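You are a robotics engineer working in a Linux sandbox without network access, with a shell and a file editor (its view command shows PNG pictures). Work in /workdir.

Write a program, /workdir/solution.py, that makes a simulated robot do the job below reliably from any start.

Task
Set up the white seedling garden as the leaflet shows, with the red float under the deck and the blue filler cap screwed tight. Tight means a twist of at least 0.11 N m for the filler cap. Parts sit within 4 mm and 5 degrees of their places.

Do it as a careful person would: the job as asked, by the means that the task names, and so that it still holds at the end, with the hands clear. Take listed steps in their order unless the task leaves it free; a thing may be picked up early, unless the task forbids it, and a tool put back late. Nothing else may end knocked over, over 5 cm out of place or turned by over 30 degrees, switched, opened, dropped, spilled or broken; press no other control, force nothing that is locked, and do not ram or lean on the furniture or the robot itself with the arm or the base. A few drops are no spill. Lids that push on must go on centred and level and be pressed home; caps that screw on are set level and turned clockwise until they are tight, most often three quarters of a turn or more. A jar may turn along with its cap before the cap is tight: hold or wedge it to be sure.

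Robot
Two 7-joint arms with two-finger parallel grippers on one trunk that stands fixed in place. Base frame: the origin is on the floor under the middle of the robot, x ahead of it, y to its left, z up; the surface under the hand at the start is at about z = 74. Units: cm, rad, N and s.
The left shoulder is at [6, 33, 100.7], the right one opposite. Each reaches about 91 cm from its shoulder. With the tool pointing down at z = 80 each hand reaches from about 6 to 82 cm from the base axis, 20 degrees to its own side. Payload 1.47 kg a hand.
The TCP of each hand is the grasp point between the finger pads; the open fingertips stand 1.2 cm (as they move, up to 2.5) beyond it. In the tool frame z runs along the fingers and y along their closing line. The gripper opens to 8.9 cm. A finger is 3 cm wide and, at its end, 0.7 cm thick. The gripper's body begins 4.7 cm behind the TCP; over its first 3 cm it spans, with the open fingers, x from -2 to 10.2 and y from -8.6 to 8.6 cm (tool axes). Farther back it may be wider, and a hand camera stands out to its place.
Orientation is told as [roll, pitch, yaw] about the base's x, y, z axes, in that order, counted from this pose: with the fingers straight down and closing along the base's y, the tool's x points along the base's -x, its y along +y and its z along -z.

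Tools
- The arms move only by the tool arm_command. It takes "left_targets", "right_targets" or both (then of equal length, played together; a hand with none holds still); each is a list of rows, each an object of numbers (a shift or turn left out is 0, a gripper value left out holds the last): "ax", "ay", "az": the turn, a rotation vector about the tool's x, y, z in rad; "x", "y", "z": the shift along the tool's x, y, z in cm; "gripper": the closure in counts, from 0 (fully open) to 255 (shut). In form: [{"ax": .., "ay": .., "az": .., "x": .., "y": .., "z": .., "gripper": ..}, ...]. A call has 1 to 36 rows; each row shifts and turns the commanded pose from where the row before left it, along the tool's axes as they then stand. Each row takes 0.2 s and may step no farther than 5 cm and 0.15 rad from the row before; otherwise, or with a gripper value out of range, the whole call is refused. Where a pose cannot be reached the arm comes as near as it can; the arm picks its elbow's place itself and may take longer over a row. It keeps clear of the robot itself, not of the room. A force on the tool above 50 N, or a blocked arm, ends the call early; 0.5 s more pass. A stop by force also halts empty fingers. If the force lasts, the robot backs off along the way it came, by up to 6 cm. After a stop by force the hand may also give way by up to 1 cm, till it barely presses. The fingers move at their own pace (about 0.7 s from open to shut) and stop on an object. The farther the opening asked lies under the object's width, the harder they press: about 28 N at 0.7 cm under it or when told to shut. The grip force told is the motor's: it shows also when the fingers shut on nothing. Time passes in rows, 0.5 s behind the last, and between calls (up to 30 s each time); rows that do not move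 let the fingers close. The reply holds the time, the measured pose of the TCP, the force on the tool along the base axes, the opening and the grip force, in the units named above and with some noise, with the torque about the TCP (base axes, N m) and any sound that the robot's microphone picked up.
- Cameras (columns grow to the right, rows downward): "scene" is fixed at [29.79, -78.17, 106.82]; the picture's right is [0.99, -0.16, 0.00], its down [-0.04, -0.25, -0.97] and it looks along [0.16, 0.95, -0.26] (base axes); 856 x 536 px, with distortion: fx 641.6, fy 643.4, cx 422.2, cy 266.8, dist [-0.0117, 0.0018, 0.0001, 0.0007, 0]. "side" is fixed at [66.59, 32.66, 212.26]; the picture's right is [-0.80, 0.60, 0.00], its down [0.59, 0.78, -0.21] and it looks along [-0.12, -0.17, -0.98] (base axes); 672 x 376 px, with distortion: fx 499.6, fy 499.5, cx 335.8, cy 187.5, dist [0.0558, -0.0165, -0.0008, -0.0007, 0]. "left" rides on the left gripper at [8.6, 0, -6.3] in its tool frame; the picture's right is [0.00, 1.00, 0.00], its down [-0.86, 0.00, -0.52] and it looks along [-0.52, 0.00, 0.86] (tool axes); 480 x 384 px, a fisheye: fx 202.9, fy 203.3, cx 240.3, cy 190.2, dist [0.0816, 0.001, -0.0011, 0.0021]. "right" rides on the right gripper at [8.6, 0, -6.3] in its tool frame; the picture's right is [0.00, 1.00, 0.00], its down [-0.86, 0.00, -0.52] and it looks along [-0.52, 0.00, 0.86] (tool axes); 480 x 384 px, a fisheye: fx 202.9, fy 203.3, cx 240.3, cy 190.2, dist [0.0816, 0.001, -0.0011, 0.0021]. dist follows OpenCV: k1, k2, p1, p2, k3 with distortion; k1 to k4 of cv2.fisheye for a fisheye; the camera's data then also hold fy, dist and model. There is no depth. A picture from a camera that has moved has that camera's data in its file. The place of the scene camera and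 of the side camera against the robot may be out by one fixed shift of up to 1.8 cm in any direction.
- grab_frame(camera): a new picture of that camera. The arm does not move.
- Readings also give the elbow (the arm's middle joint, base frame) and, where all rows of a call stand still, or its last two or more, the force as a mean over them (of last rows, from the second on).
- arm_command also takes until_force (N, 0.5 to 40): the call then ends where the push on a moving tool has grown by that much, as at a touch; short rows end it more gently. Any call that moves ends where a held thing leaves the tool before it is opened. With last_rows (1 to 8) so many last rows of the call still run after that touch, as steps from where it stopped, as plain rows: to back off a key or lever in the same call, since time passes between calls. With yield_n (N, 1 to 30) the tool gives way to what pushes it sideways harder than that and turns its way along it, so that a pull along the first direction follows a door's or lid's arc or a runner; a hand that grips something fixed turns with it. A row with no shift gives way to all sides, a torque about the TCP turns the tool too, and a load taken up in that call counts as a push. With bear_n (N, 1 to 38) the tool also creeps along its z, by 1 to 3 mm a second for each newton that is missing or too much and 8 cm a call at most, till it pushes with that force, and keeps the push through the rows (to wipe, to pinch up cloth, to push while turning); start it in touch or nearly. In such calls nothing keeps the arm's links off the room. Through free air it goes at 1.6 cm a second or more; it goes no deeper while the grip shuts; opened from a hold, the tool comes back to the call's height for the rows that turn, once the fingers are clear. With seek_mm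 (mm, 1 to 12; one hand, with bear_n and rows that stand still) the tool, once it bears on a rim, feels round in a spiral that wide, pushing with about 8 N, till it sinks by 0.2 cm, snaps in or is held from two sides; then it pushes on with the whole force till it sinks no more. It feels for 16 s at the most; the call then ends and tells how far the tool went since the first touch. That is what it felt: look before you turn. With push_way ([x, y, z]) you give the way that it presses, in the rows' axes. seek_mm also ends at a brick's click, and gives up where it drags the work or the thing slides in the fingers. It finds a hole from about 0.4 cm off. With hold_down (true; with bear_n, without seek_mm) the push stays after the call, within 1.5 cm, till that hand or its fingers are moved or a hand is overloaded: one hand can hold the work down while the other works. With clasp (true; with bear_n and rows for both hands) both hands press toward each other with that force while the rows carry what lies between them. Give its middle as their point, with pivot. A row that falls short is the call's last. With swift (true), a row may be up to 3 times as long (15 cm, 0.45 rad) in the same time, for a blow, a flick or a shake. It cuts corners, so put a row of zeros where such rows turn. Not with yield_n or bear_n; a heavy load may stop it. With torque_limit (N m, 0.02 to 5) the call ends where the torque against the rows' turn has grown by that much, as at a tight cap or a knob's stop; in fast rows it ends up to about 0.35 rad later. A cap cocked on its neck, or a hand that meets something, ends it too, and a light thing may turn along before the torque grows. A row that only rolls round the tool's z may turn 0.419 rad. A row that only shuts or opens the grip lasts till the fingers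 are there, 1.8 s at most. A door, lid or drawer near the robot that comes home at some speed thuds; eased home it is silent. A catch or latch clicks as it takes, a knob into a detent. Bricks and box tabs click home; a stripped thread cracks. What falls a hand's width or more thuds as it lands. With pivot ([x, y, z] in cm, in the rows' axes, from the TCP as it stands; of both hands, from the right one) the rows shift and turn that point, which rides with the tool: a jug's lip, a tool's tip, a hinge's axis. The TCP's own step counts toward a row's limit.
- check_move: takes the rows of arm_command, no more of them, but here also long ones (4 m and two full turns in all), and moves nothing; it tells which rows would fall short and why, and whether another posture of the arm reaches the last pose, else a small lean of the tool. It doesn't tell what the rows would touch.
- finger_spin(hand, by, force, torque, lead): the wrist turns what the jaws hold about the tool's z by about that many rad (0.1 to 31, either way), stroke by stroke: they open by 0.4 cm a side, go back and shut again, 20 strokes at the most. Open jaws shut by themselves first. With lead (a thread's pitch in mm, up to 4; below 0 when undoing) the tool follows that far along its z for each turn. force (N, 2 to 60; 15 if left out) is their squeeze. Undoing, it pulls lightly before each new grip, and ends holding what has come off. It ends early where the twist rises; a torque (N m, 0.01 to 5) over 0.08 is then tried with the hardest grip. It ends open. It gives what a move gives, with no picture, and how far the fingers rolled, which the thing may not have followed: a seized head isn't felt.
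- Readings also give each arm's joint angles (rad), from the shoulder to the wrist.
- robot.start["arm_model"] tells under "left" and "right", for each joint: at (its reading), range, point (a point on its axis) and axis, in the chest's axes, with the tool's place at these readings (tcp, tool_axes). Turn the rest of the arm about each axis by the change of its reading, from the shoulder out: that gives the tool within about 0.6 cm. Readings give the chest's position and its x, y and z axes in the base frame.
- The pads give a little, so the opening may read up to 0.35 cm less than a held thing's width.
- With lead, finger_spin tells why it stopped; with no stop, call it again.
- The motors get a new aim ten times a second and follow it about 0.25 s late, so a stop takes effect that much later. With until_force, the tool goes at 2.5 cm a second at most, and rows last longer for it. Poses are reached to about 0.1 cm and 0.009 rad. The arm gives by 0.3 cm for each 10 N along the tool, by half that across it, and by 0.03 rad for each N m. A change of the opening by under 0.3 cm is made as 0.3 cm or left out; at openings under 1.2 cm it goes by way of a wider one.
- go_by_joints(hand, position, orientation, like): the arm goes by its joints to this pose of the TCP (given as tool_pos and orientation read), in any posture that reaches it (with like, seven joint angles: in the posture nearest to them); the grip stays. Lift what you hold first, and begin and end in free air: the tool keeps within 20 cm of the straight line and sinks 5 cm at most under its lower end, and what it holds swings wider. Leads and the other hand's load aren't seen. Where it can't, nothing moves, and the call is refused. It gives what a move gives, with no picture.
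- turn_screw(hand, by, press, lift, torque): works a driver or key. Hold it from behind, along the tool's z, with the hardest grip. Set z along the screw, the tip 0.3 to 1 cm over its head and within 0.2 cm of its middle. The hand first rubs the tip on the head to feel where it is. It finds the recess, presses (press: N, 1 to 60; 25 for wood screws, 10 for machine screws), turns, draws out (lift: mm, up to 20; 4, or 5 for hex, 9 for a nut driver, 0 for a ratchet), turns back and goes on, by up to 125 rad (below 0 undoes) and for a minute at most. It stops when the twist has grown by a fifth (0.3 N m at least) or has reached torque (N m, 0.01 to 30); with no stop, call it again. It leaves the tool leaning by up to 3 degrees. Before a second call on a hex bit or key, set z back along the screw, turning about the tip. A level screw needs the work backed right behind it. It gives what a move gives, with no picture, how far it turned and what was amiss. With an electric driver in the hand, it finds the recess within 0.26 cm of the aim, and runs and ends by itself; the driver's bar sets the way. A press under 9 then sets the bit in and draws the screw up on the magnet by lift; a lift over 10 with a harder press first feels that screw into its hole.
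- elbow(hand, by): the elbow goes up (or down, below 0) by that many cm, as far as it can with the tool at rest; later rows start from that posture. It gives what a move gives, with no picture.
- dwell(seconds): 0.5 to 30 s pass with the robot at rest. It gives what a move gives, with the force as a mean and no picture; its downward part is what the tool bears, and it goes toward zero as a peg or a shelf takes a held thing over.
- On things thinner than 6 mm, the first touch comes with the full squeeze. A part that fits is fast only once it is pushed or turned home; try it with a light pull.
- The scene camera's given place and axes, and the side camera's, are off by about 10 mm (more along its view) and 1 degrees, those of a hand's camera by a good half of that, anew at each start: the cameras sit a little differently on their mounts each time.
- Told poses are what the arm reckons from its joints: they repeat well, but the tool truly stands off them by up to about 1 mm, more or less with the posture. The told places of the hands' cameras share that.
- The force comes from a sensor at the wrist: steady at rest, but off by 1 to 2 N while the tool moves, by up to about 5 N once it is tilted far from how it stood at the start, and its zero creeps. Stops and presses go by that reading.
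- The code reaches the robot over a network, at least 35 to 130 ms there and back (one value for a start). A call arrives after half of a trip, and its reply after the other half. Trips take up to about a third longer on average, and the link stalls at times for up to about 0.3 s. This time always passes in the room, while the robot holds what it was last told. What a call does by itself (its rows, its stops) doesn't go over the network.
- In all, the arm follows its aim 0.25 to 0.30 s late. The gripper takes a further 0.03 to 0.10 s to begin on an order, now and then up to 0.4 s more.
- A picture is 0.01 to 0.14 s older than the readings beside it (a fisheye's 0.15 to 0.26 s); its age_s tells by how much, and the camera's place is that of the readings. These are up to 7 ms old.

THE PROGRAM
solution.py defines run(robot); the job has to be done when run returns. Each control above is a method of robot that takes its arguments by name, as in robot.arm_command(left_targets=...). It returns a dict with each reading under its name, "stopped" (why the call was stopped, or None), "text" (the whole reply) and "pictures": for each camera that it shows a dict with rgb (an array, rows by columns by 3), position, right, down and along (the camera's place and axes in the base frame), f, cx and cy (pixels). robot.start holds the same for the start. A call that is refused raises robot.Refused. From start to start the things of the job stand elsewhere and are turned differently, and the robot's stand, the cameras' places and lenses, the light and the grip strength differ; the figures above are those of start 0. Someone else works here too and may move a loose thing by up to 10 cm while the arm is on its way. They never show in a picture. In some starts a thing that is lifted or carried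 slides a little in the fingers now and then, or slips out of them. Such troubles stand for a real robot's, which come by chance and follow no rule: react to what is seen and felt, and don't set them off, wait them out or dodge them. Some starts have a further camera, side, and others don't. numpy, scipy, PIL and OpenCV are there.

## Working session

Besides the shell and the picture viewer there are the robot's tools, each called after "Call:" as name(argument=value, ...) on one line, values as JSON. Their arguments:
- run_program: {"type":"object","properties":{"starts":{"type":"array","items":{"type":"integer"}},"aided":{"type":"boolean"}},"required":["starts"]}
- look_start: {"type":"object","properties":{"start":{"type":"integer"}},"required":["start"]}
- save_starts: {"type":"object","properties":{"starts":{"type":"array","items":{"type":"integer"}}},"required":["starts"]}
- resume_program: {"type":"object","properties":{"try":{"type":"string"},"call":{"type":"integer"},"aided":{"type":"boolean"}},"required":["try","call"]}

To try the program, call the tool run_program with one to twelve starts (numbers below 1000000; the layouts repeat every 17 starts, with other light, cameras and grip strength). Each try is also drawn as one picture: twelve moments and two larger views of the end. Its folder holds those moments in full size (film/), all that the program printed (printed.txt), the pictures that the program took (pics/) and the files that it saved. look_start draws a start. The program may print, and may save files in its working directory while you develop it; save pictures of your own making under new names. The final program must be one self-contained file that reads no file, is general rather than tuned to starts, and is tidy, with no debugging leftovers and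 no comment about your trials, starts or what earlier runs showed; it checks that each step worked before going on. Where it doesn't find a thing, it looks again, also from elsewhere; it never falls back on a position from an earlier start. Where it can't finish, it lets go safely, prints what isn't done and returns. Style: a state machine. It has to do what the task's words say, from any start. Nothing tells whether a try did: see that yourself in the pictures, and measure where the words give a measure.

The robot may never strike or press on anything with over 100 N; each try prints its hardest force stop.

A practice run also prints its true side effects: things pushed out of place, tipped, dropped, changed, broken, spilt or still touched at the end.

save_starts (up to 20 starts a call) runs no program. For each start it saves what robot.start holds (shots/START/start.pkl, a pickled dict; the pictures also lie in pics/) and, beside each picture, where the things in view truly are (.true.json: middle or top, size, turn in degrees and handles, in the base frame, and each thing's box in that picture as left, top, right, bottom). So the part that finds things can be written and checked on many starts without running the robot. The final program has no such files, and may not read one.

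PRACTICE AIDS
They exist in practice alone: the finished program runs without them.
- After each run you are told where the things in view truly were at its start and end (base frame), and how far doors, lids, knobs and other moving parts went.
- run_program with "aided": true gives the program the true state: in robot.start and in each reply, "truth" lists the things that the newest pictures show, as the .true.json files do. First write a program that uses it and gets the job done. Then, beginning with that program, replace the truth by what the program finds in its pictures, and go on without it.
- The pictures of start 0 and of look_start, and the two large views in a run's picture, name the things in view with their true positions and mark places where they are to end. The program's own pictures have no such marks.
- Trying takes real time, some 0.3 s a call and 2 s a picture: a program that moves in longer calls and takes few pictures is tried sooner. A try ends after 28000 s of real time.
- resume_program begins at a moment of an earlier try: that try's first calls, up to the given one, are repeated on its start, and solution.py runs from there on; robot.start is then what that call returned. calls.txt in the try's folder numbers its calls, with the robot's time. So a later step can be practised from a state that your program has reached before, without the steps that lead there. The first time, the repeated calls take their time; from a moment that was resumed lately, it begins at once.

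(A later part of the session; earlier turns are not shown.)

Call:
run_program(starts=[197,198,199,200,201,202,203,204,206,207,210,224], aided=true)

```text
start 197: the program ran to its end; ended at 1294 s after 879 calls; force stops 0; side effects: none; picture: runs/044_start197/film.png
truly, at the start (base frame, cm): garden tank middle [63.3, -11.2, 77.5], turned -84.0 degrees; level float middle [39.1, -40.2, 78.1], turned 135.0 degrees; garden deck middle [38.7, -7.1, 75.1], turned -89.0 degrees; net cup middle [35.3, 16.5, 76.5], turned 53.0 degrees; seedling plug middle [44.0, 14.4, 76.6], turned -88.0 degrees; clear dome middle [39.0, 36.0, 76.3], turned 127.0 degrees; kale marker middle [52.9, -38.5, 77.5], turned -80.0 degrees; net cup middle [49.1, 26.0, 76.5], turned -172.0 degrees; seedling plug middle [50.0, 33.7, 76.6], turned -68.0 degrees; clear dome middle [75.5, 34.4, 76.3], turned -46.0 degrees; basil marker middle [57.8, -37.6, 77.5], turned -80.0 degrees; net cup middle [58.0, 16.6, 76.5], turned 5.0 degrees; seedling plug middle [67.5, 21.0, 76.6], turned -15.0 degrees; clear dome middle [62.5, 28.3, 76.3], turned 39.0 degrees; chard marker middle [47.9, -39.4, 77.5], turned -80.0 degrees; lamp post middle [63.8, -33.8, 83.5], turned -80.0 degrees
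truly, at the end (base frame, cm): garden tank middle [63.2, -11.1, 77.5], turned -84.0 degrees; level float middle [63.1, 1.1, 78.7], turned 141.0 degrees; garden deck middle [63.2, -11.2, 81.1], turned -84.0 degrees; net cup middle [64.4, -11.1, 79.2], turned -46.0 degrees; seedling plug middle [64.4, -11.1, 79.7], turned 9.0 degrees; clear dome middle [65.1, -17.8, 83.1], turned 4.0 degrees; kale marker middle [58.7, -4.8, 83.0], turned -84.0 degrees; net cup middle [65.1, -17.8, 79.2], turned 41.0 degrees; seedling plug middle [65.2, -17.8, 79.7], turned 150.0 degrees; clear dome middle [64.3, -11.1, 83.1], turned 167.0 degrees; basil marker middle [59.4, -11.5, 83.0], turned -84.0 degrees; net cup middle [63.8, -4.4, 79.2], turned 3.0 degrees; seedling plug middle [63.7, -4.4, 79.7], turned -34.0 degrees; clear dome middle [63.8, -4.4, 83.1], turned 33.0 degrees; chard marker middle [60.2, -18.3, 83.0], turned -84.0 degrees; lamp post middle [64.9, -27.3, 85.5], turned -69.0 degrees
The garden is set up.

start 198: the program ran to its end; ended at 338 s after 180 calls; force stops 0; side effects: none; picture: runs/044_start198/film.png
truly, at the start (base frame, cm): garden tank middle [68.5, 5.6, 77.5], turned -85.0 degrees; level float middle [47.8, -23.5, 78.1], turned -86.0 degrees; garden deck middle [44.0, 0.1, 75.1], turned 88.0 degrees; net cup middle [70.9, 29.7, 76.5], turned -70.0 degrees; seedling plug middle [65.7, 44.9, 76.6], turned 165.0 degrees; clear dome middle [51.2, 44.1, 76.3], turned 73.0 degrees; kale marker middle [58.6, -22.1, 77.5], turned -85.0 degrees; net cup middle [42.6, 28.0, 76.5], turned -80.0 degrees; seedling plug middle [44.4, 20.9, 76.6], turned -165.0 degrees; clear dome middle [41.3, 40.3, 76.3], turned 61.0 degrees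; basil marker middle [63.6, -21.7, 77.5], turned -85.0 degrees; net cup middle [72.4, 52.9, 76.5], turned 92.0 degrees; seedling plug middle [52.6, 32.2, 76.6], turned 17.0 degrees; clear dome middle [57.6, 52.4, 76.3], turned 107.0 degrees; chard marker middle [53.6, -22.6, 77.5], turned -85.0 degrees; lamp post middle [69.9, -18.5, 83.5], turned -85.0 degrees
truly, at the end (base frame, cm): garden tank middle [68.5, 5.6, 77.5], turned -85.0 degrees; level float middle [68.7, 17.8, 78.7], turned -66.0 degrees; garden deck middle [48.3, 0.2, 76.7], turned 109.0 degrees; net cup middle [70.9, 29.7, 76.5], turned -70.0 degrees; seedling plug middle [65.7, 44.9, 76.6], turned 165.0 degrees; clear dome middle [51.2, 44.1, 76.3], turned 73.0 degrees; kale marker middle [58.6, -22.1, 77.5], turned -85.0 degrees; net cup middle [42.6, 28.0, 76.5], turned -80.0 degrees; seedling plug middle [44.4, 20.9, 76.6], turned -165.0 degrees; clear dome middle [41.3, 40.3, 76.3], turned 61.0 degrees; basil marker middle [63.6, -21.7, 77.5], turned -85.0 degrees; net cup middle [72.4, 52.9, 76.5], turned 92.0 degrees; seedling plug middle [52.6, 32.2, 76.6], turned 17.0 degrees; clear dome middle [57.6, 52.4, 76.3], turned 107.0 degrees; chard marker middle [53.6, -22.6, 77.5], turned -85.0 degrees; lamp post middle [69.9, -18.5, 83.5], turned -85.0 degrees
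The deck is nowhere to be seen.

start 199: the program ran to its end; ended at 1083 s after 740 calls; force stops 0; side effects: none; picture: runs/044_start199/film.png
truly, at the start (base frame, cm): garden tank middle [70.8, -5.7, 77.5], turned -91.0 degrees; level float middle [45.0, -33.5, 78.1], turned -44.0 degrees; garden deck middle [47.2, -5.0, 75.1], turned -89.0 degrees; net cup middle [51.3, 21.4, 76.5], turned -20.0 degrees; seedling plug middle [53.7, 39.5, 76.6], turned 63.0 degrees; clear dome middle [56.0, 31.7, 76.3], turned 50.0 degrees; kale marker middle [57.5, -32.8, 77.5], turned -80.0 degrees; net cup middle [88.8, 27.6, 76.5], turned -84.0 degrees; seedling plug middle [82.2, 21.1, 76.6], turned -158.0 degrees; clear dome middle [62.9, 42.1, 76.3], turned -177.0 degrees; basil marker middle [62.4, -31.9, 77.5], turned -80.0 degrees; net cup middle [69.2, 18.6, 76.5], turned 145.0 degrees; seedling plug middle [66.6, 28.4, 76.6], turned 19.0 degrees; clear dome middle [71.0, 40.9, 76.3], turned -152.0 degrees; chard marker middle [52.6, -33.7, 77.5], turned -80.0 degrees; lamp post middle [68.4, -28.1, 83.5], turned -80.0 degrees
truly, at the end (base frame, cm): garden tank middle [70.7, -5.7, 77.5], turned -92.0 degrees; level float middle [72.2, 6.6, 78.7], turned -60.0 degrees; garden deck middle [70.7, -5.6, 81.1], turned -92.0 degrees; net cup middle [71.8, -5.6, 79.2], turned 75.0 degrees; seedling plug middle [71.6, -12.4, 79.7], turned 73.0 degrees; clear dome middle [71.9, 1.2, 83.1], turned 18.0 degrees; kale marker middle [67.1, 1.4, 83.0], turned -91.0 degrees; net cup middle [71.6, -12.4, 79.2], turned -115.0 degrees; seedling plug middle [72.0, 1.3, 79.7], turned -170.0 degrees; clear dome middle [71.6, -12.4, 83.1],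 turned 35.0 degrees; basil marker middle [66.9, -5.5, 83.0], turned -91.0 degrees; net cup middle [71.9, 1.2, 79.2], turned 137.0 degrees; seedling plug middle [71.8, -5.7, 79.7], turned -25.0 degrees; clear dome middle [71.7, -5.6, 83.1], turned 163.0 degrees; chard marker middle [66.7, -12.2, 83.0], turned -91.0 degrees; lamp post middle [70.2, -21.9, 85.5], turned -76.0 degrees
The garden is set up.

start 200: the program ran to its end; ended at 1111 s after 735 calls; force stops 0; side effects: none; picture: runs/044_start200/film.png
truly, at the start (base frame, cm): garden tank middle [72.6, 2.5, 77.5], turned -85.0 degrees; level float middle [53.5, -24.4, 78.1], turned -87.0 degrees; garden deck middle [48.3, 3.7, 75.1], turned -88.0 degrees; net cup middle [47.2, 26.6, 76.5], turned -141.0 degrees; seedling plug middle [66.0, 41.0, 76.6], turned 90.0 degrees; clear dome middle [73.6, 41.1, 76.3], turned 150.0 degrees; kale marker middle [63.7, -23.1, 77.5], turned -93.0 degrees; net cup middle [46.6, 40.2, 76.5], turned 103.0 degrees; seedling plug middle [72.4, 33.2, 76.6], turned 74.0 degrees; clear dome middle [61.9, 32.3, 76.3], turned 98.0 degrees; basil marker middle [68.7, -23.4, 77.5], turned -93.0 degrees; net cup middle [71.1, 55.3, 76.5], turned 172.0 degrees; seedling plug middle [44.4, 49.4, 76.6], turned -149.0 degrees; clear dome middle [81.6, 42.7, 76.3], turned 95.0 degrees; chard marker middle [58.7, -22.8, 77.5], turned -93.0 degrees; lamp post middle [75.4, -21.1, 83.5], turned -93.0 degrees
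truly, at the end (base frame, cm): garden tank middle [72.7, 2.6, 77.5], turned -85.0 degrees; level float middle [72.7, 14.8, 78.7], turned -141.0 degrees; garden deck middle [72.7, 2.6, 81.1], turned -85.0 degrees; net cup middle [73.3, 9.4, 79.2], turned -167.0 degrees; seedling plug middle [74.0, 2.6, 79.7], turned 64.0 degrees; clear dome middle [74.0, 2.6, 83.1], turned 95.0 degrees; kale marker middle [68.3, 9.0, 83.0], turned -86.0 degrees; net cup middle [73.9, 2.6, 79.2], turned 105.0 degrees; seedling plug middle [73.3, 9.3, 79.7], turned 49.0 degrees; clear dome middle [73.3, 9.4, 83.1], turned 73.0 degrees; basil marker middle [68.9, 2.3, 83.0], turned 95.0 degrees; net cup middle [74.5, -4.0, 79.2], turned 112.0 degrees; seedling plug middle [74.5, -4.1, 79.7], turned -130.0 degrees; clear dome middle [74.4, -4.0, 83.1], turned 80.0 degrees; chard marker middle [69.5, -4.5, 83.0], turned -85.0 degrees; lamp post middle [74.1, -13.7, 85.5], turned -85.0 degrees
The garden is set up.

start 201: the program ran to its end; ended at 1047 s after 732 calls; force stops 0; side effects: none; picture: runs/044_start201/film.png
truly, at the start (base frame, cm): garden tank middle [67.0, -8.3, 77.5], turned -96.0 degrees; level float middle [49.6, -39.1, 78.1], turned -54.0 degrees; garden deck middle [43.4, -3.2, 75.1], turned -87.0 degrees; net cup middle [42.4, 19.5, 76.5], turned 170.0 degrees; seedling plug middle [88.9, 15.9, 76.6], turned -39.0 degrees; clear dome middle [50.6, 37.8, 76.3], turned -143.0 degrees; kale marker middle [59.8, -36.3, 77.5], turned -95.0 degrees; net cup middle [55.6, 27.1, 76.5], turned 86.0 degrees; seedling plug middle [47.0, 28.2, 76.6], turned 122.0 degrees; clear dome middle [60.5, 37.7, 76.3], turned 93.0 degrees; basil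 marker middle [64.7, -36.7, 77.5], turned -95.0 degrees; net cup middle [76.1, 15.9, 76.5], turned -85.0 degrees; seedling plug middle [55.4, 17.2, 76.6], turned -25.0 degrees; clear dome middle [79.9, 29.5, 76.3], turned 152.0 degrees; chard marker middle [54.8, -35.9, 77.5], turned -95.0 degrees; lamp post middle [71.5, -34.5, 83.5], turned -95.0 degrees
truly, at the end (base frame, cm): garden tank middle [67.1, -7.7, 77.5], turned -95.0 degrees; level float middle [69.5, 4.2, 78.7], turned -14.0 degrees; garden deck middle [67.1, -7.7, 81.1], turned -96.0 degrees; net cup middle [68.3, -7.8, 79.2], turned 45.0 degrees; seedling plug middle [68.5, -7.7, 79.7], turned -75.0 degrees; clear dome middle [67.6, -14.6, 83.1], turned 42.0 degrees; kale marker middle [64.0, -0.6, 83.0], turned -95.0 degrees; net cup middle [67.7, -14.7, 79.2], turned -26.0 degrees; seedling plug middle [67.7, -14.7, 79.7], turned -12.0 degrees; clear dome middle [68.3, -7.6, 83.1], turned -47.0 degrees; basil marker middle [63.3, -7.4, 83.0], turned -95.0 degrees; net cup middle [68.9, -1.1, 79.2], turned -93.0 degrees; seedling plug middle [68.8, -1.1, 79.7], turned 8.0 degrees; clear dome middle [68.8, -1.2, 83.1], turned 102.0 degrees; chard marker middle [62.7, -14.1, 83.0], turned -96.0 degrees; lamp post middle [65.5, -24.0, 85.5], turned -81.0 degrees
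The garden is set up.

start 202: the program ran to its end; ended at 1317 s after 984 calls; force stops 0; side effects: none; picture: runs/044_start202/film.png
truly, at the start (base frame, cm): garden tank middle [68.0, -7.9, 77.5], turned -87.0 degrees; level float middle [81.9, -31.0, 78.1], turned 82.0 degrees; garden deck middle [43.3, -13.3, 75.1], turned -90.0 degrees; net cup middle [69.3, 16.5, 76.5], turned 159.0 degrees; seedling plug middle [62.7, 34.3, 76.6], turned 91.0 degrees; clear dome middle [47.7, 23.5, 76.3], turned -73.0 degrees; kale marker middle [57.2, -32.5, 77.5], turned -90.0 degrees; net cup middle [57.6, 22.9, 76.5], turned -21.0 degrees; seedling plug middle [45.5, 35.1, 76.6], turned 1.0 degrees; clear dome middle [69.1, 27.4, 76.3], turned -146.0 degrees; basil marker middle [62.2, -32.4, 77.5], turned -90.0 degrees; net cup middle [39.8, 26.1, 76.5], turned 99.0 degrees; seedling plug middle [82.6, 36.1, 76.6], turned 90.0 degrees; clear dome middle [43.3, 44.5, 76.3], turned -72.0 degrees; chard marker middle [52.2, -32.5, 77.5], turned -90.0 degrees; lamp post middle [68.8, -29.7, 83.5], turned -90.0 degrees
truly, at the end (base frame, cm): garden tank middle [67.8, -7.9, 77.5], turned -88.0 degrees; level float middle [68.5, 4.3, 78.7], turned 83.0 degrees; garden deck middle [67.8, -7.9, 81.1], turned -88.0 degrees; net cup middle [68.8, -1.1, 79.2], turned 129.0 degrees; seedling plug middle [68.7, -1.1, 79.7], turned 16.0 degrees; clear dome middle [68.9, -8.0, 83.1], turned 169.0 degrees; kale marker middle [63.8, -1.3, 83.0], turned -88.0 degrees; net cup middle [69.0, -8.0, 79.2], turned -51.0 degrees; seedling plug middle [69.4, -14.6, 79.7], turned 2.0 degrees; clear dome middle [68.7, -1.2, 83.1], turned -179.0 degrees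; basil marker middle [64.0, -8.1, 83.0], turned -88.0 degrees; net cup middle [69.4, -14.6, 79.2], turned -52.0 degrees; seedling plug middle [69.0, -7.9, 79.7], turned 49.0 degrees; clear dome middle [69.3, -14.6, 83.1], turned 126.0 degrees; chard marker middle [64.3, -14.8, 83.0], turned -88.0 degrees; lamp post middle [68.3, -24.2, 85.5], turned -81.0 degrees
The garden is set up.

start 203: the program ran to its end; ended at 1150 s after 805 calls; force stops 0; side effects: none; picture: runs/044_start203/film.png
truly, at the start (base frame, cm): garden tank middle [62.6, -12.4, 77.5], turned -96.0 degrees; level float middle [43.3, -28.2, 78.1], turned 149.0 degrees; garden deck middle [38.5, -8.7, 75.1], turned -88.0 degrees; net cup middle [40.7, 17.4, 76.5], turned -168.0 degrees; seedling plug middle [34.2, 29.5, 76.6], turned 6.0 degrees; clear dome middle [42.0, 28.7, 76.3], turned 117.0 degrees; kale marker middle [53.4, -37.8, 77.5], turned -97.0 degrees; net cup middle [42.8, 37.6, 76.5], turned -105.0 degrees; seedling plug middle [73.3, 35.2, 76.6], turned 114.0 degrees; clear dome middle [68.6, 23.5, 76.3], turned 68.0 degrees; basil marker middle [58.4, -38.4, 77.5], turned -97.0 degrees; net cup middle [57.8, 26.1, 76.5], turned -43.0 degrees; seedling plug middle [60.7, 17.0, 76.6], turned -172.0 degrees; clear dome middle [53.1, 12.6, 76.3], turned -7.0 degrees; chard marker middle [48.5, -37.2, 77.5], turned -97.0 degrees; lamp post middle [65.3, -36.6, 83.5], turned -97.0 degrees
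truly, at the end (base frame, cm): garden tank middle [62.7, -12.9, 77.5], turned -97.0 degrees; level float middle [65.3, -0.9, 78.7], turned 112.0 degrees; garden deck middle [62.8, -12.9, 81.1], turned -97.0 degrees; net cup middle [64.9, -6.3, 79.2], turned 85.0 degrees; seedling plug middle [63.2, -20.0, 79.7], turned 78.0 degrees; clear dome middle [63.2, -19.9, 83.1], turned -24.0 degrees; kale marker middle [59.9, -5.7, 83.0], turned -97.0 degrees; net cup middle [63.2, -19.9, 79.2], turned 143.0 degrees; seedling plug middle [63.9, -13.0, 79.7], turned 59.0 degrees; clear dome middle [64.0, -13.0, 83.1], turned 18.0 degrees; basil marker middle [59.0, -12.5, 83.0], turned -97.0 degrees; net cup middle [64.0, -13.0, 79.2], turned -152.0 degrees; seedling plug middle [64.9, -6.2, 79.7], turned 174.0 degrees; clear dome middle [64.9, -6.3, 83.1], turned -28.0 degrees; chard marker middle [58.2, -19.2, 83.0], turned -97.0 degrees; lamp post middle [60.8, -29.1, 85.5], turned -97.0 degrees
The garden is set up.

start 204: the program ran to its end; ended at 978 s after 719 calls; force stops 0; side effects: none; picture: runs/044_start204/film.png
truly, at the start (base frame, cm): garden tank middle [57.1, -2.5, 77.5], turned 82.0 degrees; level float middle [35.6, -22.7, 78.1], turned -84.0 degrees; garden deck middle [33.3, -1.2, 75.1], turned -85.0 degrees; net cup middle [55.5, 36.4, 76.5], turned -81.0 degrees; seedling plug middle [31.8, 20.7, 76.6], turned -78.0 degrees; clear dome middle [39.5, 22.6, 76.3], turned 67.0 degrees; kale marker middle [47.8, -28.1, 77.5], turned -93.0 degrees; net cup middle [49.4, 26.0, 76.5], turned 179.0 degrees; seedling plug middle [62.0, 40.7, 76.6], turned 84.0 degrees; clear dome middle [62.8, 34.4, 76.3], turned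 95.0 degrees; basil marker middle [52.8, -28.4, 77.5], turned -93.0 degrees; net cup middle [57.2, 26.1, 76.5], turned -52.0 degrees; seedling plug middle [71.7, 27.9, 76.6], turned 22.0 degrees; clear dome middle [59.0, 48.3, 76.3], turned 87.0 degrees; chard marker middle [42.9, -27.9, 77.5], turned -93.0 degrees; lamp post middle [59.6, -26.0, 83.5], turned -93.0 degrees
truly, at the end (base frame, cm): garden tank middle [56.6, -2.3, 77.5], turned 83.0 degrees; level float middle [54.1, -14.3, 78.7], turned -136.0 degrees; garden deck middle [56.6, -2.3, 81.1], turned 83.0 degrees; net cup middle [54.6, -8.9, 79.2], turned -111.0 degrees; seedling plug middle [56.1, 4.6, 79.7], turned -85.0 degrees; clear dome middle [56.2, 4.6, 83.1], turned 61.0 degrees; kale marker middle [59.6, -9.4, 83.0], turned -97.0 degrees; net cup middle [55.3, -2.1, 79.2], turned 152.0 degrees; seedling plug middle [54.5, -9.0, 79.7], turned 40.0 degrees; clear dome middle [55.3, -2.0, 83.1], turned 74.0 degrees; basil marker middle [60.4, -2.6, 83.0], turned -96.0 degrees; net cup middle [56.2, 4.6, 79.2], turned -59.0 degrees; seedling plug middle [55.2, -2.1, 79.7], turned 6.0 degrees; clear dome middle [54.6, -8.9, 83.1], turned 12.0 degrees; chard marker middle [61.1, 4.1, 83.0], turned -96.0 degrees; lamp post middle [54.8, -18.5, 85.5], turned -82.0 degrees
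The garden is set up.

start 206: the program ran to its end; ended at 1093 s after 760 calls; force stops 0; side effects: none; picture: runs/044_start206/film.png
truly, at the start (base frame, cm): garden tank middle [68.7, -10.6, 77.5], turned -93.0 degrees; level float middle [50.0, -27.3, 78.1], turned 56.0 degrees; garden deck middle [45.8, -7.7, 75.1], turned -89.0 degrees; net cup middle [78.5, 36.0, 76.5], turned 84.0 degrees; seedling plug middle [44.4, 29.1, 76.6], turned -170.0 degrees; clear dome middle [63.4, 19.8, 76.3], turned 75.0 degrees; kale marker middle [52.6, -35.9, 77.5], turned -91.0 degrees; net cup middle [41.3, 37.8, 76.5], turned 55.0 degrees; seedling plug middle [70.3, 16.9, 76.6], turned 82.0 degrees; clear dome middle [80.4, 13.5, 76.3], turned 56.0 degrees; basil marker middle [57.6, -35.9, 77.5], turned -91.0 degrees; net cup middle [49.1, 15.6, 76.5], turned -176.0 degrees; seedling plug middle [56.1, 26.5, 76.6], turned 116.0 degrees; clear dome middle [55.3, 38.6, 76.3], turned 85.0 degrees; chard marker middle [47.6, -35.8, 77.5], turned -91.0 degrees; lamp post middle [64.2, -33.3, 83.5], turned -91.0 degrees
truly, at the end (base frame, cm): garden tank middle [68.4, -10.8, 77.5], turned -92.0 degrees; level float middle [70.1, 1.5, 78.7], turned -155.0 degrees; garden deck middle [68.4, -10.8, 81.1], turned -92.0 degrees; net cup middle [69.6, -10.8, 79.2], turned 4.0 degrees; seedling plug middle [69.3, -17.5, 79.7], turned 49.0 degrees; clear dome middle [69.6, -10.8, 83.1], turned 28.0 degrees; kale marker middle [65.0, -3.8, 83.0], turned -92.0 degrees; net cup middle [69.4, -17.5, 79.2], turned -62.0 degrees; seedling plug middle [69.9, -4.2, 79.7], turned 9.0 degrees; clear dome middle [69.8, -4.2, 83.1], turned 25.0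 degrees; basil marker middle [64.7, -10.6, 83.0], turned -92.0 degrees; net cup middle [69.9, -4.1, 79.2], turned 127.0 degrees; seedling plug middle [69.6, -10.9, 79.7], turned -105.0 degrees; clear dome middle [69.4, -17.5, 83.1], turned -52.0 degrees; chard marker middle [64.3, -17.4, 83.0], turned -92.0 degrees; lamp post middle [67.7, -27.1, 85.5], turned -77.0 degrees
The garden is set up.

start 207: the program ran to its end; ended at 1093 s after 515 calls; force stops 0; side effects: none; picture: runs/044_start207/film.png
truly, at the start (base frame, cm): garden tank middle [67.4, -6.4, 77.5], turned -98.0 degrees; level float middle [43.9, -24.7, 78.1], turned 142.0 degrees; garden deck middle [42.6, -2.8, 75.1], turned -91.0 degrees; net cup middle [46.6, 18.3, 76.5], turned -80.0 degrees; seedling plug middle [47.7, 30.0, 76.6], turned -159.0 degrees; clear dome middle [44.0, 41.7, 76.3], turned 122.0 degrees; kale marker middle [56.0, -34.5, 77.5], turned -92.0 degrees; net cup middle [40.0, 29.0, 76.5], turned 166.0 degrees; seedling plug middle [62.2, 30.2, 76.6], turned -37.0 degrees; clear dome middle [55.5, 45.7, 76.3], turned -114.0 degrees; basil marker middle [61.0, -34.6, 77.5], turned -92.0 degrees; net cup middle [64.7, 20.0, 76.5], turned -91.0 degrees; seedling plug middle [75.8, 25.6, 76.6], turned 69.0 degrees; clear dome middle [82.6, 34.4, 76.3], turned 125.0 degrees; chard marker middle [51.0, -34.4, 77.5], turned -92.0 degrees; lamp post middle [67.6, -32.1, 83.5], turned -92.0 degrees
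truly, at the end (base frame, cm): garden tank middle [67.4, -6.4, 77.5], turned -98.0 degrees; level float middle [70.2, 5.5, 78.7], turned 89.0 degrees; garden deck middle [67.4, -6.3, 81.1], turned -98.0 degrees; net cup middle [46.6, 18.3, 76.5], turned -80.0 degrees; seedling plug middle [47.7, 30.0, 76.6], turned -159.0 degrees; clear dome middle [44.0, 41.7, 76.3], turned 122.0 degrees; kale marker middle [56.0, -34.5, 77.5], turned -92.0 degrees; net cup middle [40.0, 29.0, 76.5], turned 166.0 degrees; seedling plug middle [62.2, 30.2, 76.6], turned -37.0 degrees; clear dome middle [55.5, 45.7, 76.3], turned -114.0 degrees; basil marker middle [61.0, -34.6, 77.5], turned -92.0 degrees; net cup middle [64.7, 20.0, 76.5], turned -91.0 degrees; seedling plug middle [75.8, 25.6, 76.6], turned 69.0 degrees; clear dome middle [82.6, 34.4, 76.3], turned 125.0 degrees; chard marker middle [51.0, -34.4, 77.5], turned -92.0 degrees; lamp post middle [67.6, -32.1, 83.5], turned -92.0 degrees
The cap is nowhere to be seen.

start 210: the program ran to its end; ended at 1105 s after 768 calls; force stops 0; side effects: none; picture: runs/044_start210/film.png
truly, at the start (base frame, cm): garden tank middle [73.3, 4.7, 77.5], turned -90.0 degrees; level float middle [45.2, -14.5, 78.1], turned -16.0 degrees; garden deck middle [50.7, 5.1, 75.1], turned -83.0 degrees; net cup middle [49.5, 33.4, 76.5], turned -163.0 degrees; seedling plug middle [52.9, 56.2, 76.6], turned -163.0 degrees; clear dome middle [65.2, 38.3, 76.3], turned -80.0 degrees; kale marker middle [59.3, -20.4, 77.5], turned -92.0 degrees; net cup middle [84.1, 43.3, 76.5], turned -158.0 degrees; seedling plug middle [73.4, 36.9, 76.6], turned -158.0 degrees; clear dome middle [53.3, 24.9, 76.3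], turned 7.0 degrees; basil marker middle [64.3, -20.5, 77.5], turned -92.0 degrees; net cup middle [74.3, 27.4, 76.5], turned 96.0 degrees; seedling plug middle [64.8, 31.2, 76.6], turned -88.0 degrees; clear dome middle [54.6, 46.1, 76.3], turned 119.0 degrees; chard marker middle [54.3, -20.2, 77.5], turned -92.0 degrees; lamp post middle [71.0, -18.0, 83.5], turned -92.0 degrees
truly, at the end (base frame, cm): garden tank middle [73.1, 4.7, 77.5], turned -90.0 degrees; level float middle [74.5, 16.9, 78.7], turned -62.0 degrees; garden deck middle [73.2, 4.7, 81.1], turned -91.0 degrees; net cup middle [74.3, 4.8, 79.2], turned -152.0 degrees; seedling plug middle [74.3, -2.2, 79.7], turned 74.0 degrees; clear dome middle [74.3, 4.8, 83.1], turned -152.0 degrees; kale marker middle [69.5, 11.6, 83.0], turned -91.0 degrees; net cup middle [74.3, -2.1, 79.2], turned 152.0 degrees; seedling plug middle [74.3, 4.8, 79.7], turned -122.0 degrees; clear dome middle [74.5, 11.5, 83.1], turned -9.0 degrees; basil marker middle [69.4, 4.8, 83.0], turned -91.0 degrees; net cup middle [74.5, 11.5, 79.2], turned 111.0 degrees; seedling plug middle [74.6, 11.6, 79.7], turned 6.0 degrees; clear dome middle [74.2, -2.1, 83.1], turned -166.0 degrees; chard marker middle [69.3, -2.0, 83.0], turned -90.0 degrees; lamp post middle [73.0, -11.6, 85.5], turned -106.0 degrees
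The garden is set up.

start 224: the program ran to its end; ended at 1134 s after 784 calls; force stops 0; side effects: none; picture: runs/044_start224/film.png
truly, at the start (base frame, cm): garden tank middle [67.4, -6.4, 77.5], turned -98.0 degrees; level float middle [43.9, -24.8, 78.1], turned 142.0 degrees; garden deck middle [42.6, -2.8, 75.1], turned -91.0 degrees; net cup middle [46.7, 18.3, 76.5], turned -80.0 degrees; seedling plug middle [47.7, 30.0, 76.6], turned -159.0 degrees; clear dome middle [44.1, 41.7, 76.3], turned 122.0 degrees; kale marker middle [56.0, -34.5, 77.5], turned -92.0 degrees; net cup middle [40.0, 29.0, 76.5], turned 166.0 degrees; seedling plug middle [62.3, 30.1, 76.6], turned -37.0 degrees; clear dome middle [55.5, 45.7, 76.3], turned -114.0 degrees; basil marker middle [61.0, -34.7, 77.5], turned -92.0 degrees; net cup middle [64.7, 20.0, 76.5], turned -91.0 degrees; seedling plug middle [75.9, 25.5, 76.6], turned 69.0 degrees; clear dome middle [82.6, 34.4, 76.3], turned 125.0 degrees; chard marker middle [51.0, -34.4, 77.5], turned -92.0 degrees; lamp post middle [67.6, -32.2, 83.5], turned -92.0 degrees
truly, at the end (base frame, cm): garden tank middle [67.2, -6.4, 77.5], turned -98.0 degrees; level float middle [70.2, 5.6, 78.7], turned 89.0 degrees; garden deck middle [67.2, -6.4, 81.1], turned -98.0 degrees; net cup middle [68.4, -6.6, 79.2], turned -132.0 degrees; seedling plug middle [67.4, -13.3, 79.7], turned -91.0 degrees; clear dome middle [68.3, -6.6, 83.1], turned -67.0 degrees; kale marker middle [64.4, 0.9, 83.0], turned -98.0 degrees; net cup middle [67.5, -13.4, 79.2], turned 8.0 degrees; seedling plug middle [68.4, -6.7, 79.7], turned -77.0 degrees; clear dome middle [67.5, -13.3, 83.1], turned 89.0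 degrees; basil marker middle [63.5, -5.9, 83.0], turned -98.0 degrees; net cup middle [69.3, 0.1, 79.2], turned -105.0 degrees; seedling plug middle [69.2, 0.1, 79.7], turned 47.0 degrees; clear dome middle [69.2, 0.0, 83.1], turned 73.0 degrees; chard marker middle [62.6, -12.6, 83.0], turned -98.0 degrees; lamp post middle [65.0, -22.5, 85.5], turned -83.0 degrees
The garden is set up.
```

```bash
cd /workdir && ./sum.py 044 | cut -c1-150; grep -l "leant\|hardest" runs/044_*/trace.txt
```

```text
== 044_start197
  238 CHEC p47 net cup cap left tilt 0.38: DOUBT net cup 1
  251 GRAS p52 net cup middle left tilt 0.30: SAY Setback: the net cup didn't come along
  261 RECO p52 net cup middle left tilt 0.30: ! [('heard', 'thud')]
  263 SEAR p58 net cup middle left tilt 0.30: PIN net cup True [35.22 16.59 77.21] lean 0.00 e [0. 0.1 0.]
  376 CHEC p78 plug cap left tilt 0.38: DOUBT plug 1
  498 CARR p103 dome middle left tilt 0.15: ! [('heard', 'thud')]
  498 CARR p103 dome middle left tilt 0.15: SAY Setback: the left arm was stopped, or lost its load, on its way
  502 SEAR p109 dome middle left tilt 0.15: PIN dome True [63.28 13.61 76.53] lean 1.57 e [-0.1 0.2 0.]
  525 GRAS p111 dome left tilt 0.97 ASIDE: SAY Setback: the hand met something on its way to the dome
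  531 SEAR p117 dome left tilt 0.97 ASIDE: PIN dome True [63.26 13.61 76.53] lean 1.57 e [-0.1 0.2 0.]
  568 PUT_DOWN dome left tilt 0.97 ASIDE
  573 SEAR p126 dome left tilt 0.97 ASIDE: PIN dome True [42.75 18.91 76.25] lean 0.00 e [-0.1 0.1 0.]
  878 FINI p184 lamp bar right tilt 0.00: SAY The garden is set up.
== 044_start198
  104 CARR p28 deck left tilt 0.15: SAY Setback: the left arm was stopped, or lost its load, on its way
  108 SEAR p50 deck left tilt 0.15: SAY The deck is nowhere to be seen.
  179 FINI p50 deck left tilt 0.15: SAY Not done: deck, filler cap, net cup at the float's end, net cup in the middle, net cup at the cap's end, p
== 044_start199
  66 AIM p19 float right tilt 0.38: fit tank 0.77 234 d [0.2 0.37 0. 0. 0. 0.7] e [0.6 -0.1 0.]
  66 AIM p20 float right tilt 0.38: fit tank 0.79 444 d [0. -0.02 0. 0. 0. -0.05] e [0.5 -0.1 0.]
  234 CHEC p47 net cup cap left tilt 0.60: DOUBT net cup 1
  357 AIM p74 plug middle left tilt 0.30: fit plug 0.75 61 d [-0.09 -0.04 -0.05 0.07 -0.22 0.02] e [-0. 0. -0.4]
  630 AIM p127 post float right tilt 0.45: fit tank 0.71 232 d [0.09 0.49 -0. 0. 0. 0.16] e [0.7 0. 0.]
  630 AIM p128 post float right tilt 0.45: fit tank 0.68 443 d [0.02 -0. -0. 0. 0. 0.] e [0.6 0. 0.]
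  643 APPR p130 post cap right tilt 0.00: fit post 0.75 70 d [0.08 0.03 0. 0. 0. 0.] e [0.4 -0. 0.]
  647 GRAS p131 post cap right tilt 0.00: fit post 0.76 140 d [0.01 0.01 0. 0. 0. -0.] e [0.4 -0. 0.]
  702 AIM p143 lamp bar right tilt 0.30: SAY Setback: the lamp bar seems to have slid in the fingers
  705 EXAMINE lamp bar right tilt 0.30
  739 FINI p152 lamp bar right tilt 0.30: SAY The garden is set up.
== 044_start200
  279 CHEC p53 net cup middle left tilt 0.30: DOUBT net cup 1
  734 FINI p146 lamp bar left tilt 0.60: SAY The garden is set up.
== 044_start201
  731 FINI p145 lamp bar right tilt 0.00: SAY The garden is set up.
== 044_start202
  563 GRAS p75 plug float left tilt 0.15: SAY Setback: the plug isn't where it was
  568 SEAR p81 plug float left tilt 0.15: PIN plug True [57.07 42.4 77.77] lean 0.00 e [-0. -0. 0.]
  594 GRAS p84 plug float left tilt 0.15: SAY Setback: the plug didn't come along
  606 SEAR p90 plug float left tilt 0.15: PIN plug True [57.13 42.1 77.76] lean 0.00 e [0. -0. -0.]
  983 FINI p162 lamp bar right tilt 0.00: SAY The garden is set up.
== 044_start203
  317 CHEC p47 net cup cap left tilt 0.38: DOUBT net cup 1
  804 FINI p147 lamp bar right tilt 0.00: SAY The garden is set up.
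== 044_start204
  626 AIM p126 post cap right tilt 0.15: fit tank 0.64 465 d [-0. -0.04 -0. 0. 0. 0.19] e [0.4 0.1 -0.]
  718 FINI p145 lamp bar left tilt 0.00: SAY The garden is set up.
== 044_start206
  92 GRAS p27 deck right tilt 0.15: SAY Setback: the deck isn't where it was
  97 SEAR p33 deck right tilt 0.15: PIN deck True [41.57 -3.84 74.75] lean 0.00 e [-0.1 -0.1 0.]
  759 FINI p155 lamp bar right tilt 0.00: SAY The garden is set up.
== 044_start207
  133 DRAW cap right tilt 0.45 DRAW
  133 DRAW p34 cap right tilt 0.45 DRAW: SAY Setback: the fingers didn't come down on the cap
  137 SEAR p38 cap right tilt 0.45 DRAW: PIN cap True [91.38 -32.2 74.88] lean 3.14
  158 CHOO p38 cap right tilt 0.45 DRAW: SAY No hand has a way to take the cap from where it seems to be.
  158 SEAR p43 cap right tilt 0.45 DRAW: PIN cap False [82.88 32.56 75.76] lean 1.57
  158 SEAR p46 cap right tilt 0.45 DRAW: PIN cap False [72.68 0.32 82.16] lean 1.57
  158 SEAR p52 cap right tilt 0.45 DRAW: PIN cap False [62.72 -6.23 75.76] lean 1.57
  158 SEAR p55 cap right tilt 0.45 DRAW: PIN cap False [55.5 -44.4 74.88] lean 3.14
  158 SEAR p61 cap right tilt 0.45 DRAW: PIN cap False [60.77 -18.88 75.76] lean 1.57
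  158 SEAR p62 cap right tilt 0.45 DRAW: PIN cap False [82.06 -69.7 74.89] lean 0.00
  158 SEAR p68 cap right tilt 0.45 DRAW: PIN cap False [64.01 3.48 75.76] lean 1.57
  158 SEAR p71 cap right tilt 0.45 DRAW: PIN cap False [69.42 9.44 75.76] lean 1.57
  158 SEAR p78 cap right tilt 0.45 DRAW: PIN cap False [64.43 6.04 82.16] lean 1.57
  158 SEAR p81 cap right tilt 0.45 DRAW: PIN cap False [70.73 -45.27 75.76] lean 1.57
  158 SEAR p87 cap right tilt 0.45 DRAW: PIN cap False [61.71 -9.19 76.14] lean 1.25
  158 SEAR p88 cap right tilt 0.45 DRAW: PIN cap True [91.34 -32.24 74.88] lean 3.14
  321 CHOO p88 cap right tilt 0.45 DRAW: SAY No hand has a way to take the cap from where it seems to be.
  321 SEAR p93 cap right tilt 0.45 DRAW: PIN cap False [83.71 32.81 75.76] lean 1.57
  321 SEAR p96 cap right tilt 0.45 DRAW: PIN cap False [72.61 0.48 82.16] lean 1.57
  321 SEAR p102 cap right tilt 0.45 DRAW: PIN cap False [62.71 -6.09 75.76] lean 1.57
  321 SEAR p105 cap right tilt 0.45 DRAW: PIN cap False [62.13 -10.16 75.76] lean 1.57
  321 SEAR p111 cap right tilt 0.45 DRAW: PIN cap False [63.2 -3.32 75.76] lean 1.57
  321 SEAR p112 cap right tilt 0.45 DRAW: PIN cap False [77.87 -65.88 82.16] lean 1.57
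  321 SEAR p118 cap right tilt 0.45 DRAW: PIN cap False [63.65 2.31 75.56] lean 1.32
  321 SEAR p121 cap right tilt 0.45 DRAW: PIN cap False [56.72 -44.19 75.76] lean 1.57
  321 SEAR p127 cap right tilt 0.45 DRAW: PIN cap False [70.66 -45.59 75.76] lean 1.57
  321 SEAR p130 cap right tilt 0.45 DRAW: PIN cap False [69. -20.03 80.33] lean 2.99
  321 SEAR p136 cap right tilt 0.45 DRAW: PIN cap False [62.2 -17.41 74.89] lean 0.00
  321 SEAR p139 cap right tilt 0.45 DRAW: PIN cap False [65.32 -22.47 75.76] lean 1.57
  321 SEAR p146 cap right tilt 0.45 DRAW: PIN cap False [68.81 -16.81 81.29] lean 0.00
  321 SEAR p147 cap right tilt 0.45 DRAW: PIN cap False [91.42 -32.19 74.88] lean 3.14
  321 SEAR p147 cap right tilt 0.45 DRAW: SAY The cap is nowhere to be seen.
  515 FINI p147 cap right tilt 0.45 DRAW: SAY Not done: filler cap, net cup at the float's end, net cup in the middle, net cup at the cap's end, plug 
== 044_start210
  372 CHEC p73 plug middle left tilt 0.30: DOUBT plug 1
  green marker right tilt 0.38: 3 tries
  718 DRAW lamp bar left tilt 0.00 DRAW
  767 FINI p152 lamp bar left tilt 0.78: SAY The garden is set up.
== 044_start224
  132 DRAW cap right tilt 0.45 DRAW
  249 CHEC p49 net cup cap left tilt 0.38: DOUBT net cup 1
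  262 GRAS p53 net cup middle left tilt 0.30: SAY Setback: the net cup isn't where it was
  267 SEAR p59 net cup middle left tilt 0.30: PIN net cup True [51.63 19.37 77.21] lean 0.00 e [-0.1 -0. 0.]
  705 AIM p143 post cap right tilt 0.00: SAY Setback: the post seems to have slid in the fingers
  708 EXAMINE post cap right tilt 0.00
  783 FINI p161 lamp bar right tilt 0.00: SAY The garden is set up.
```

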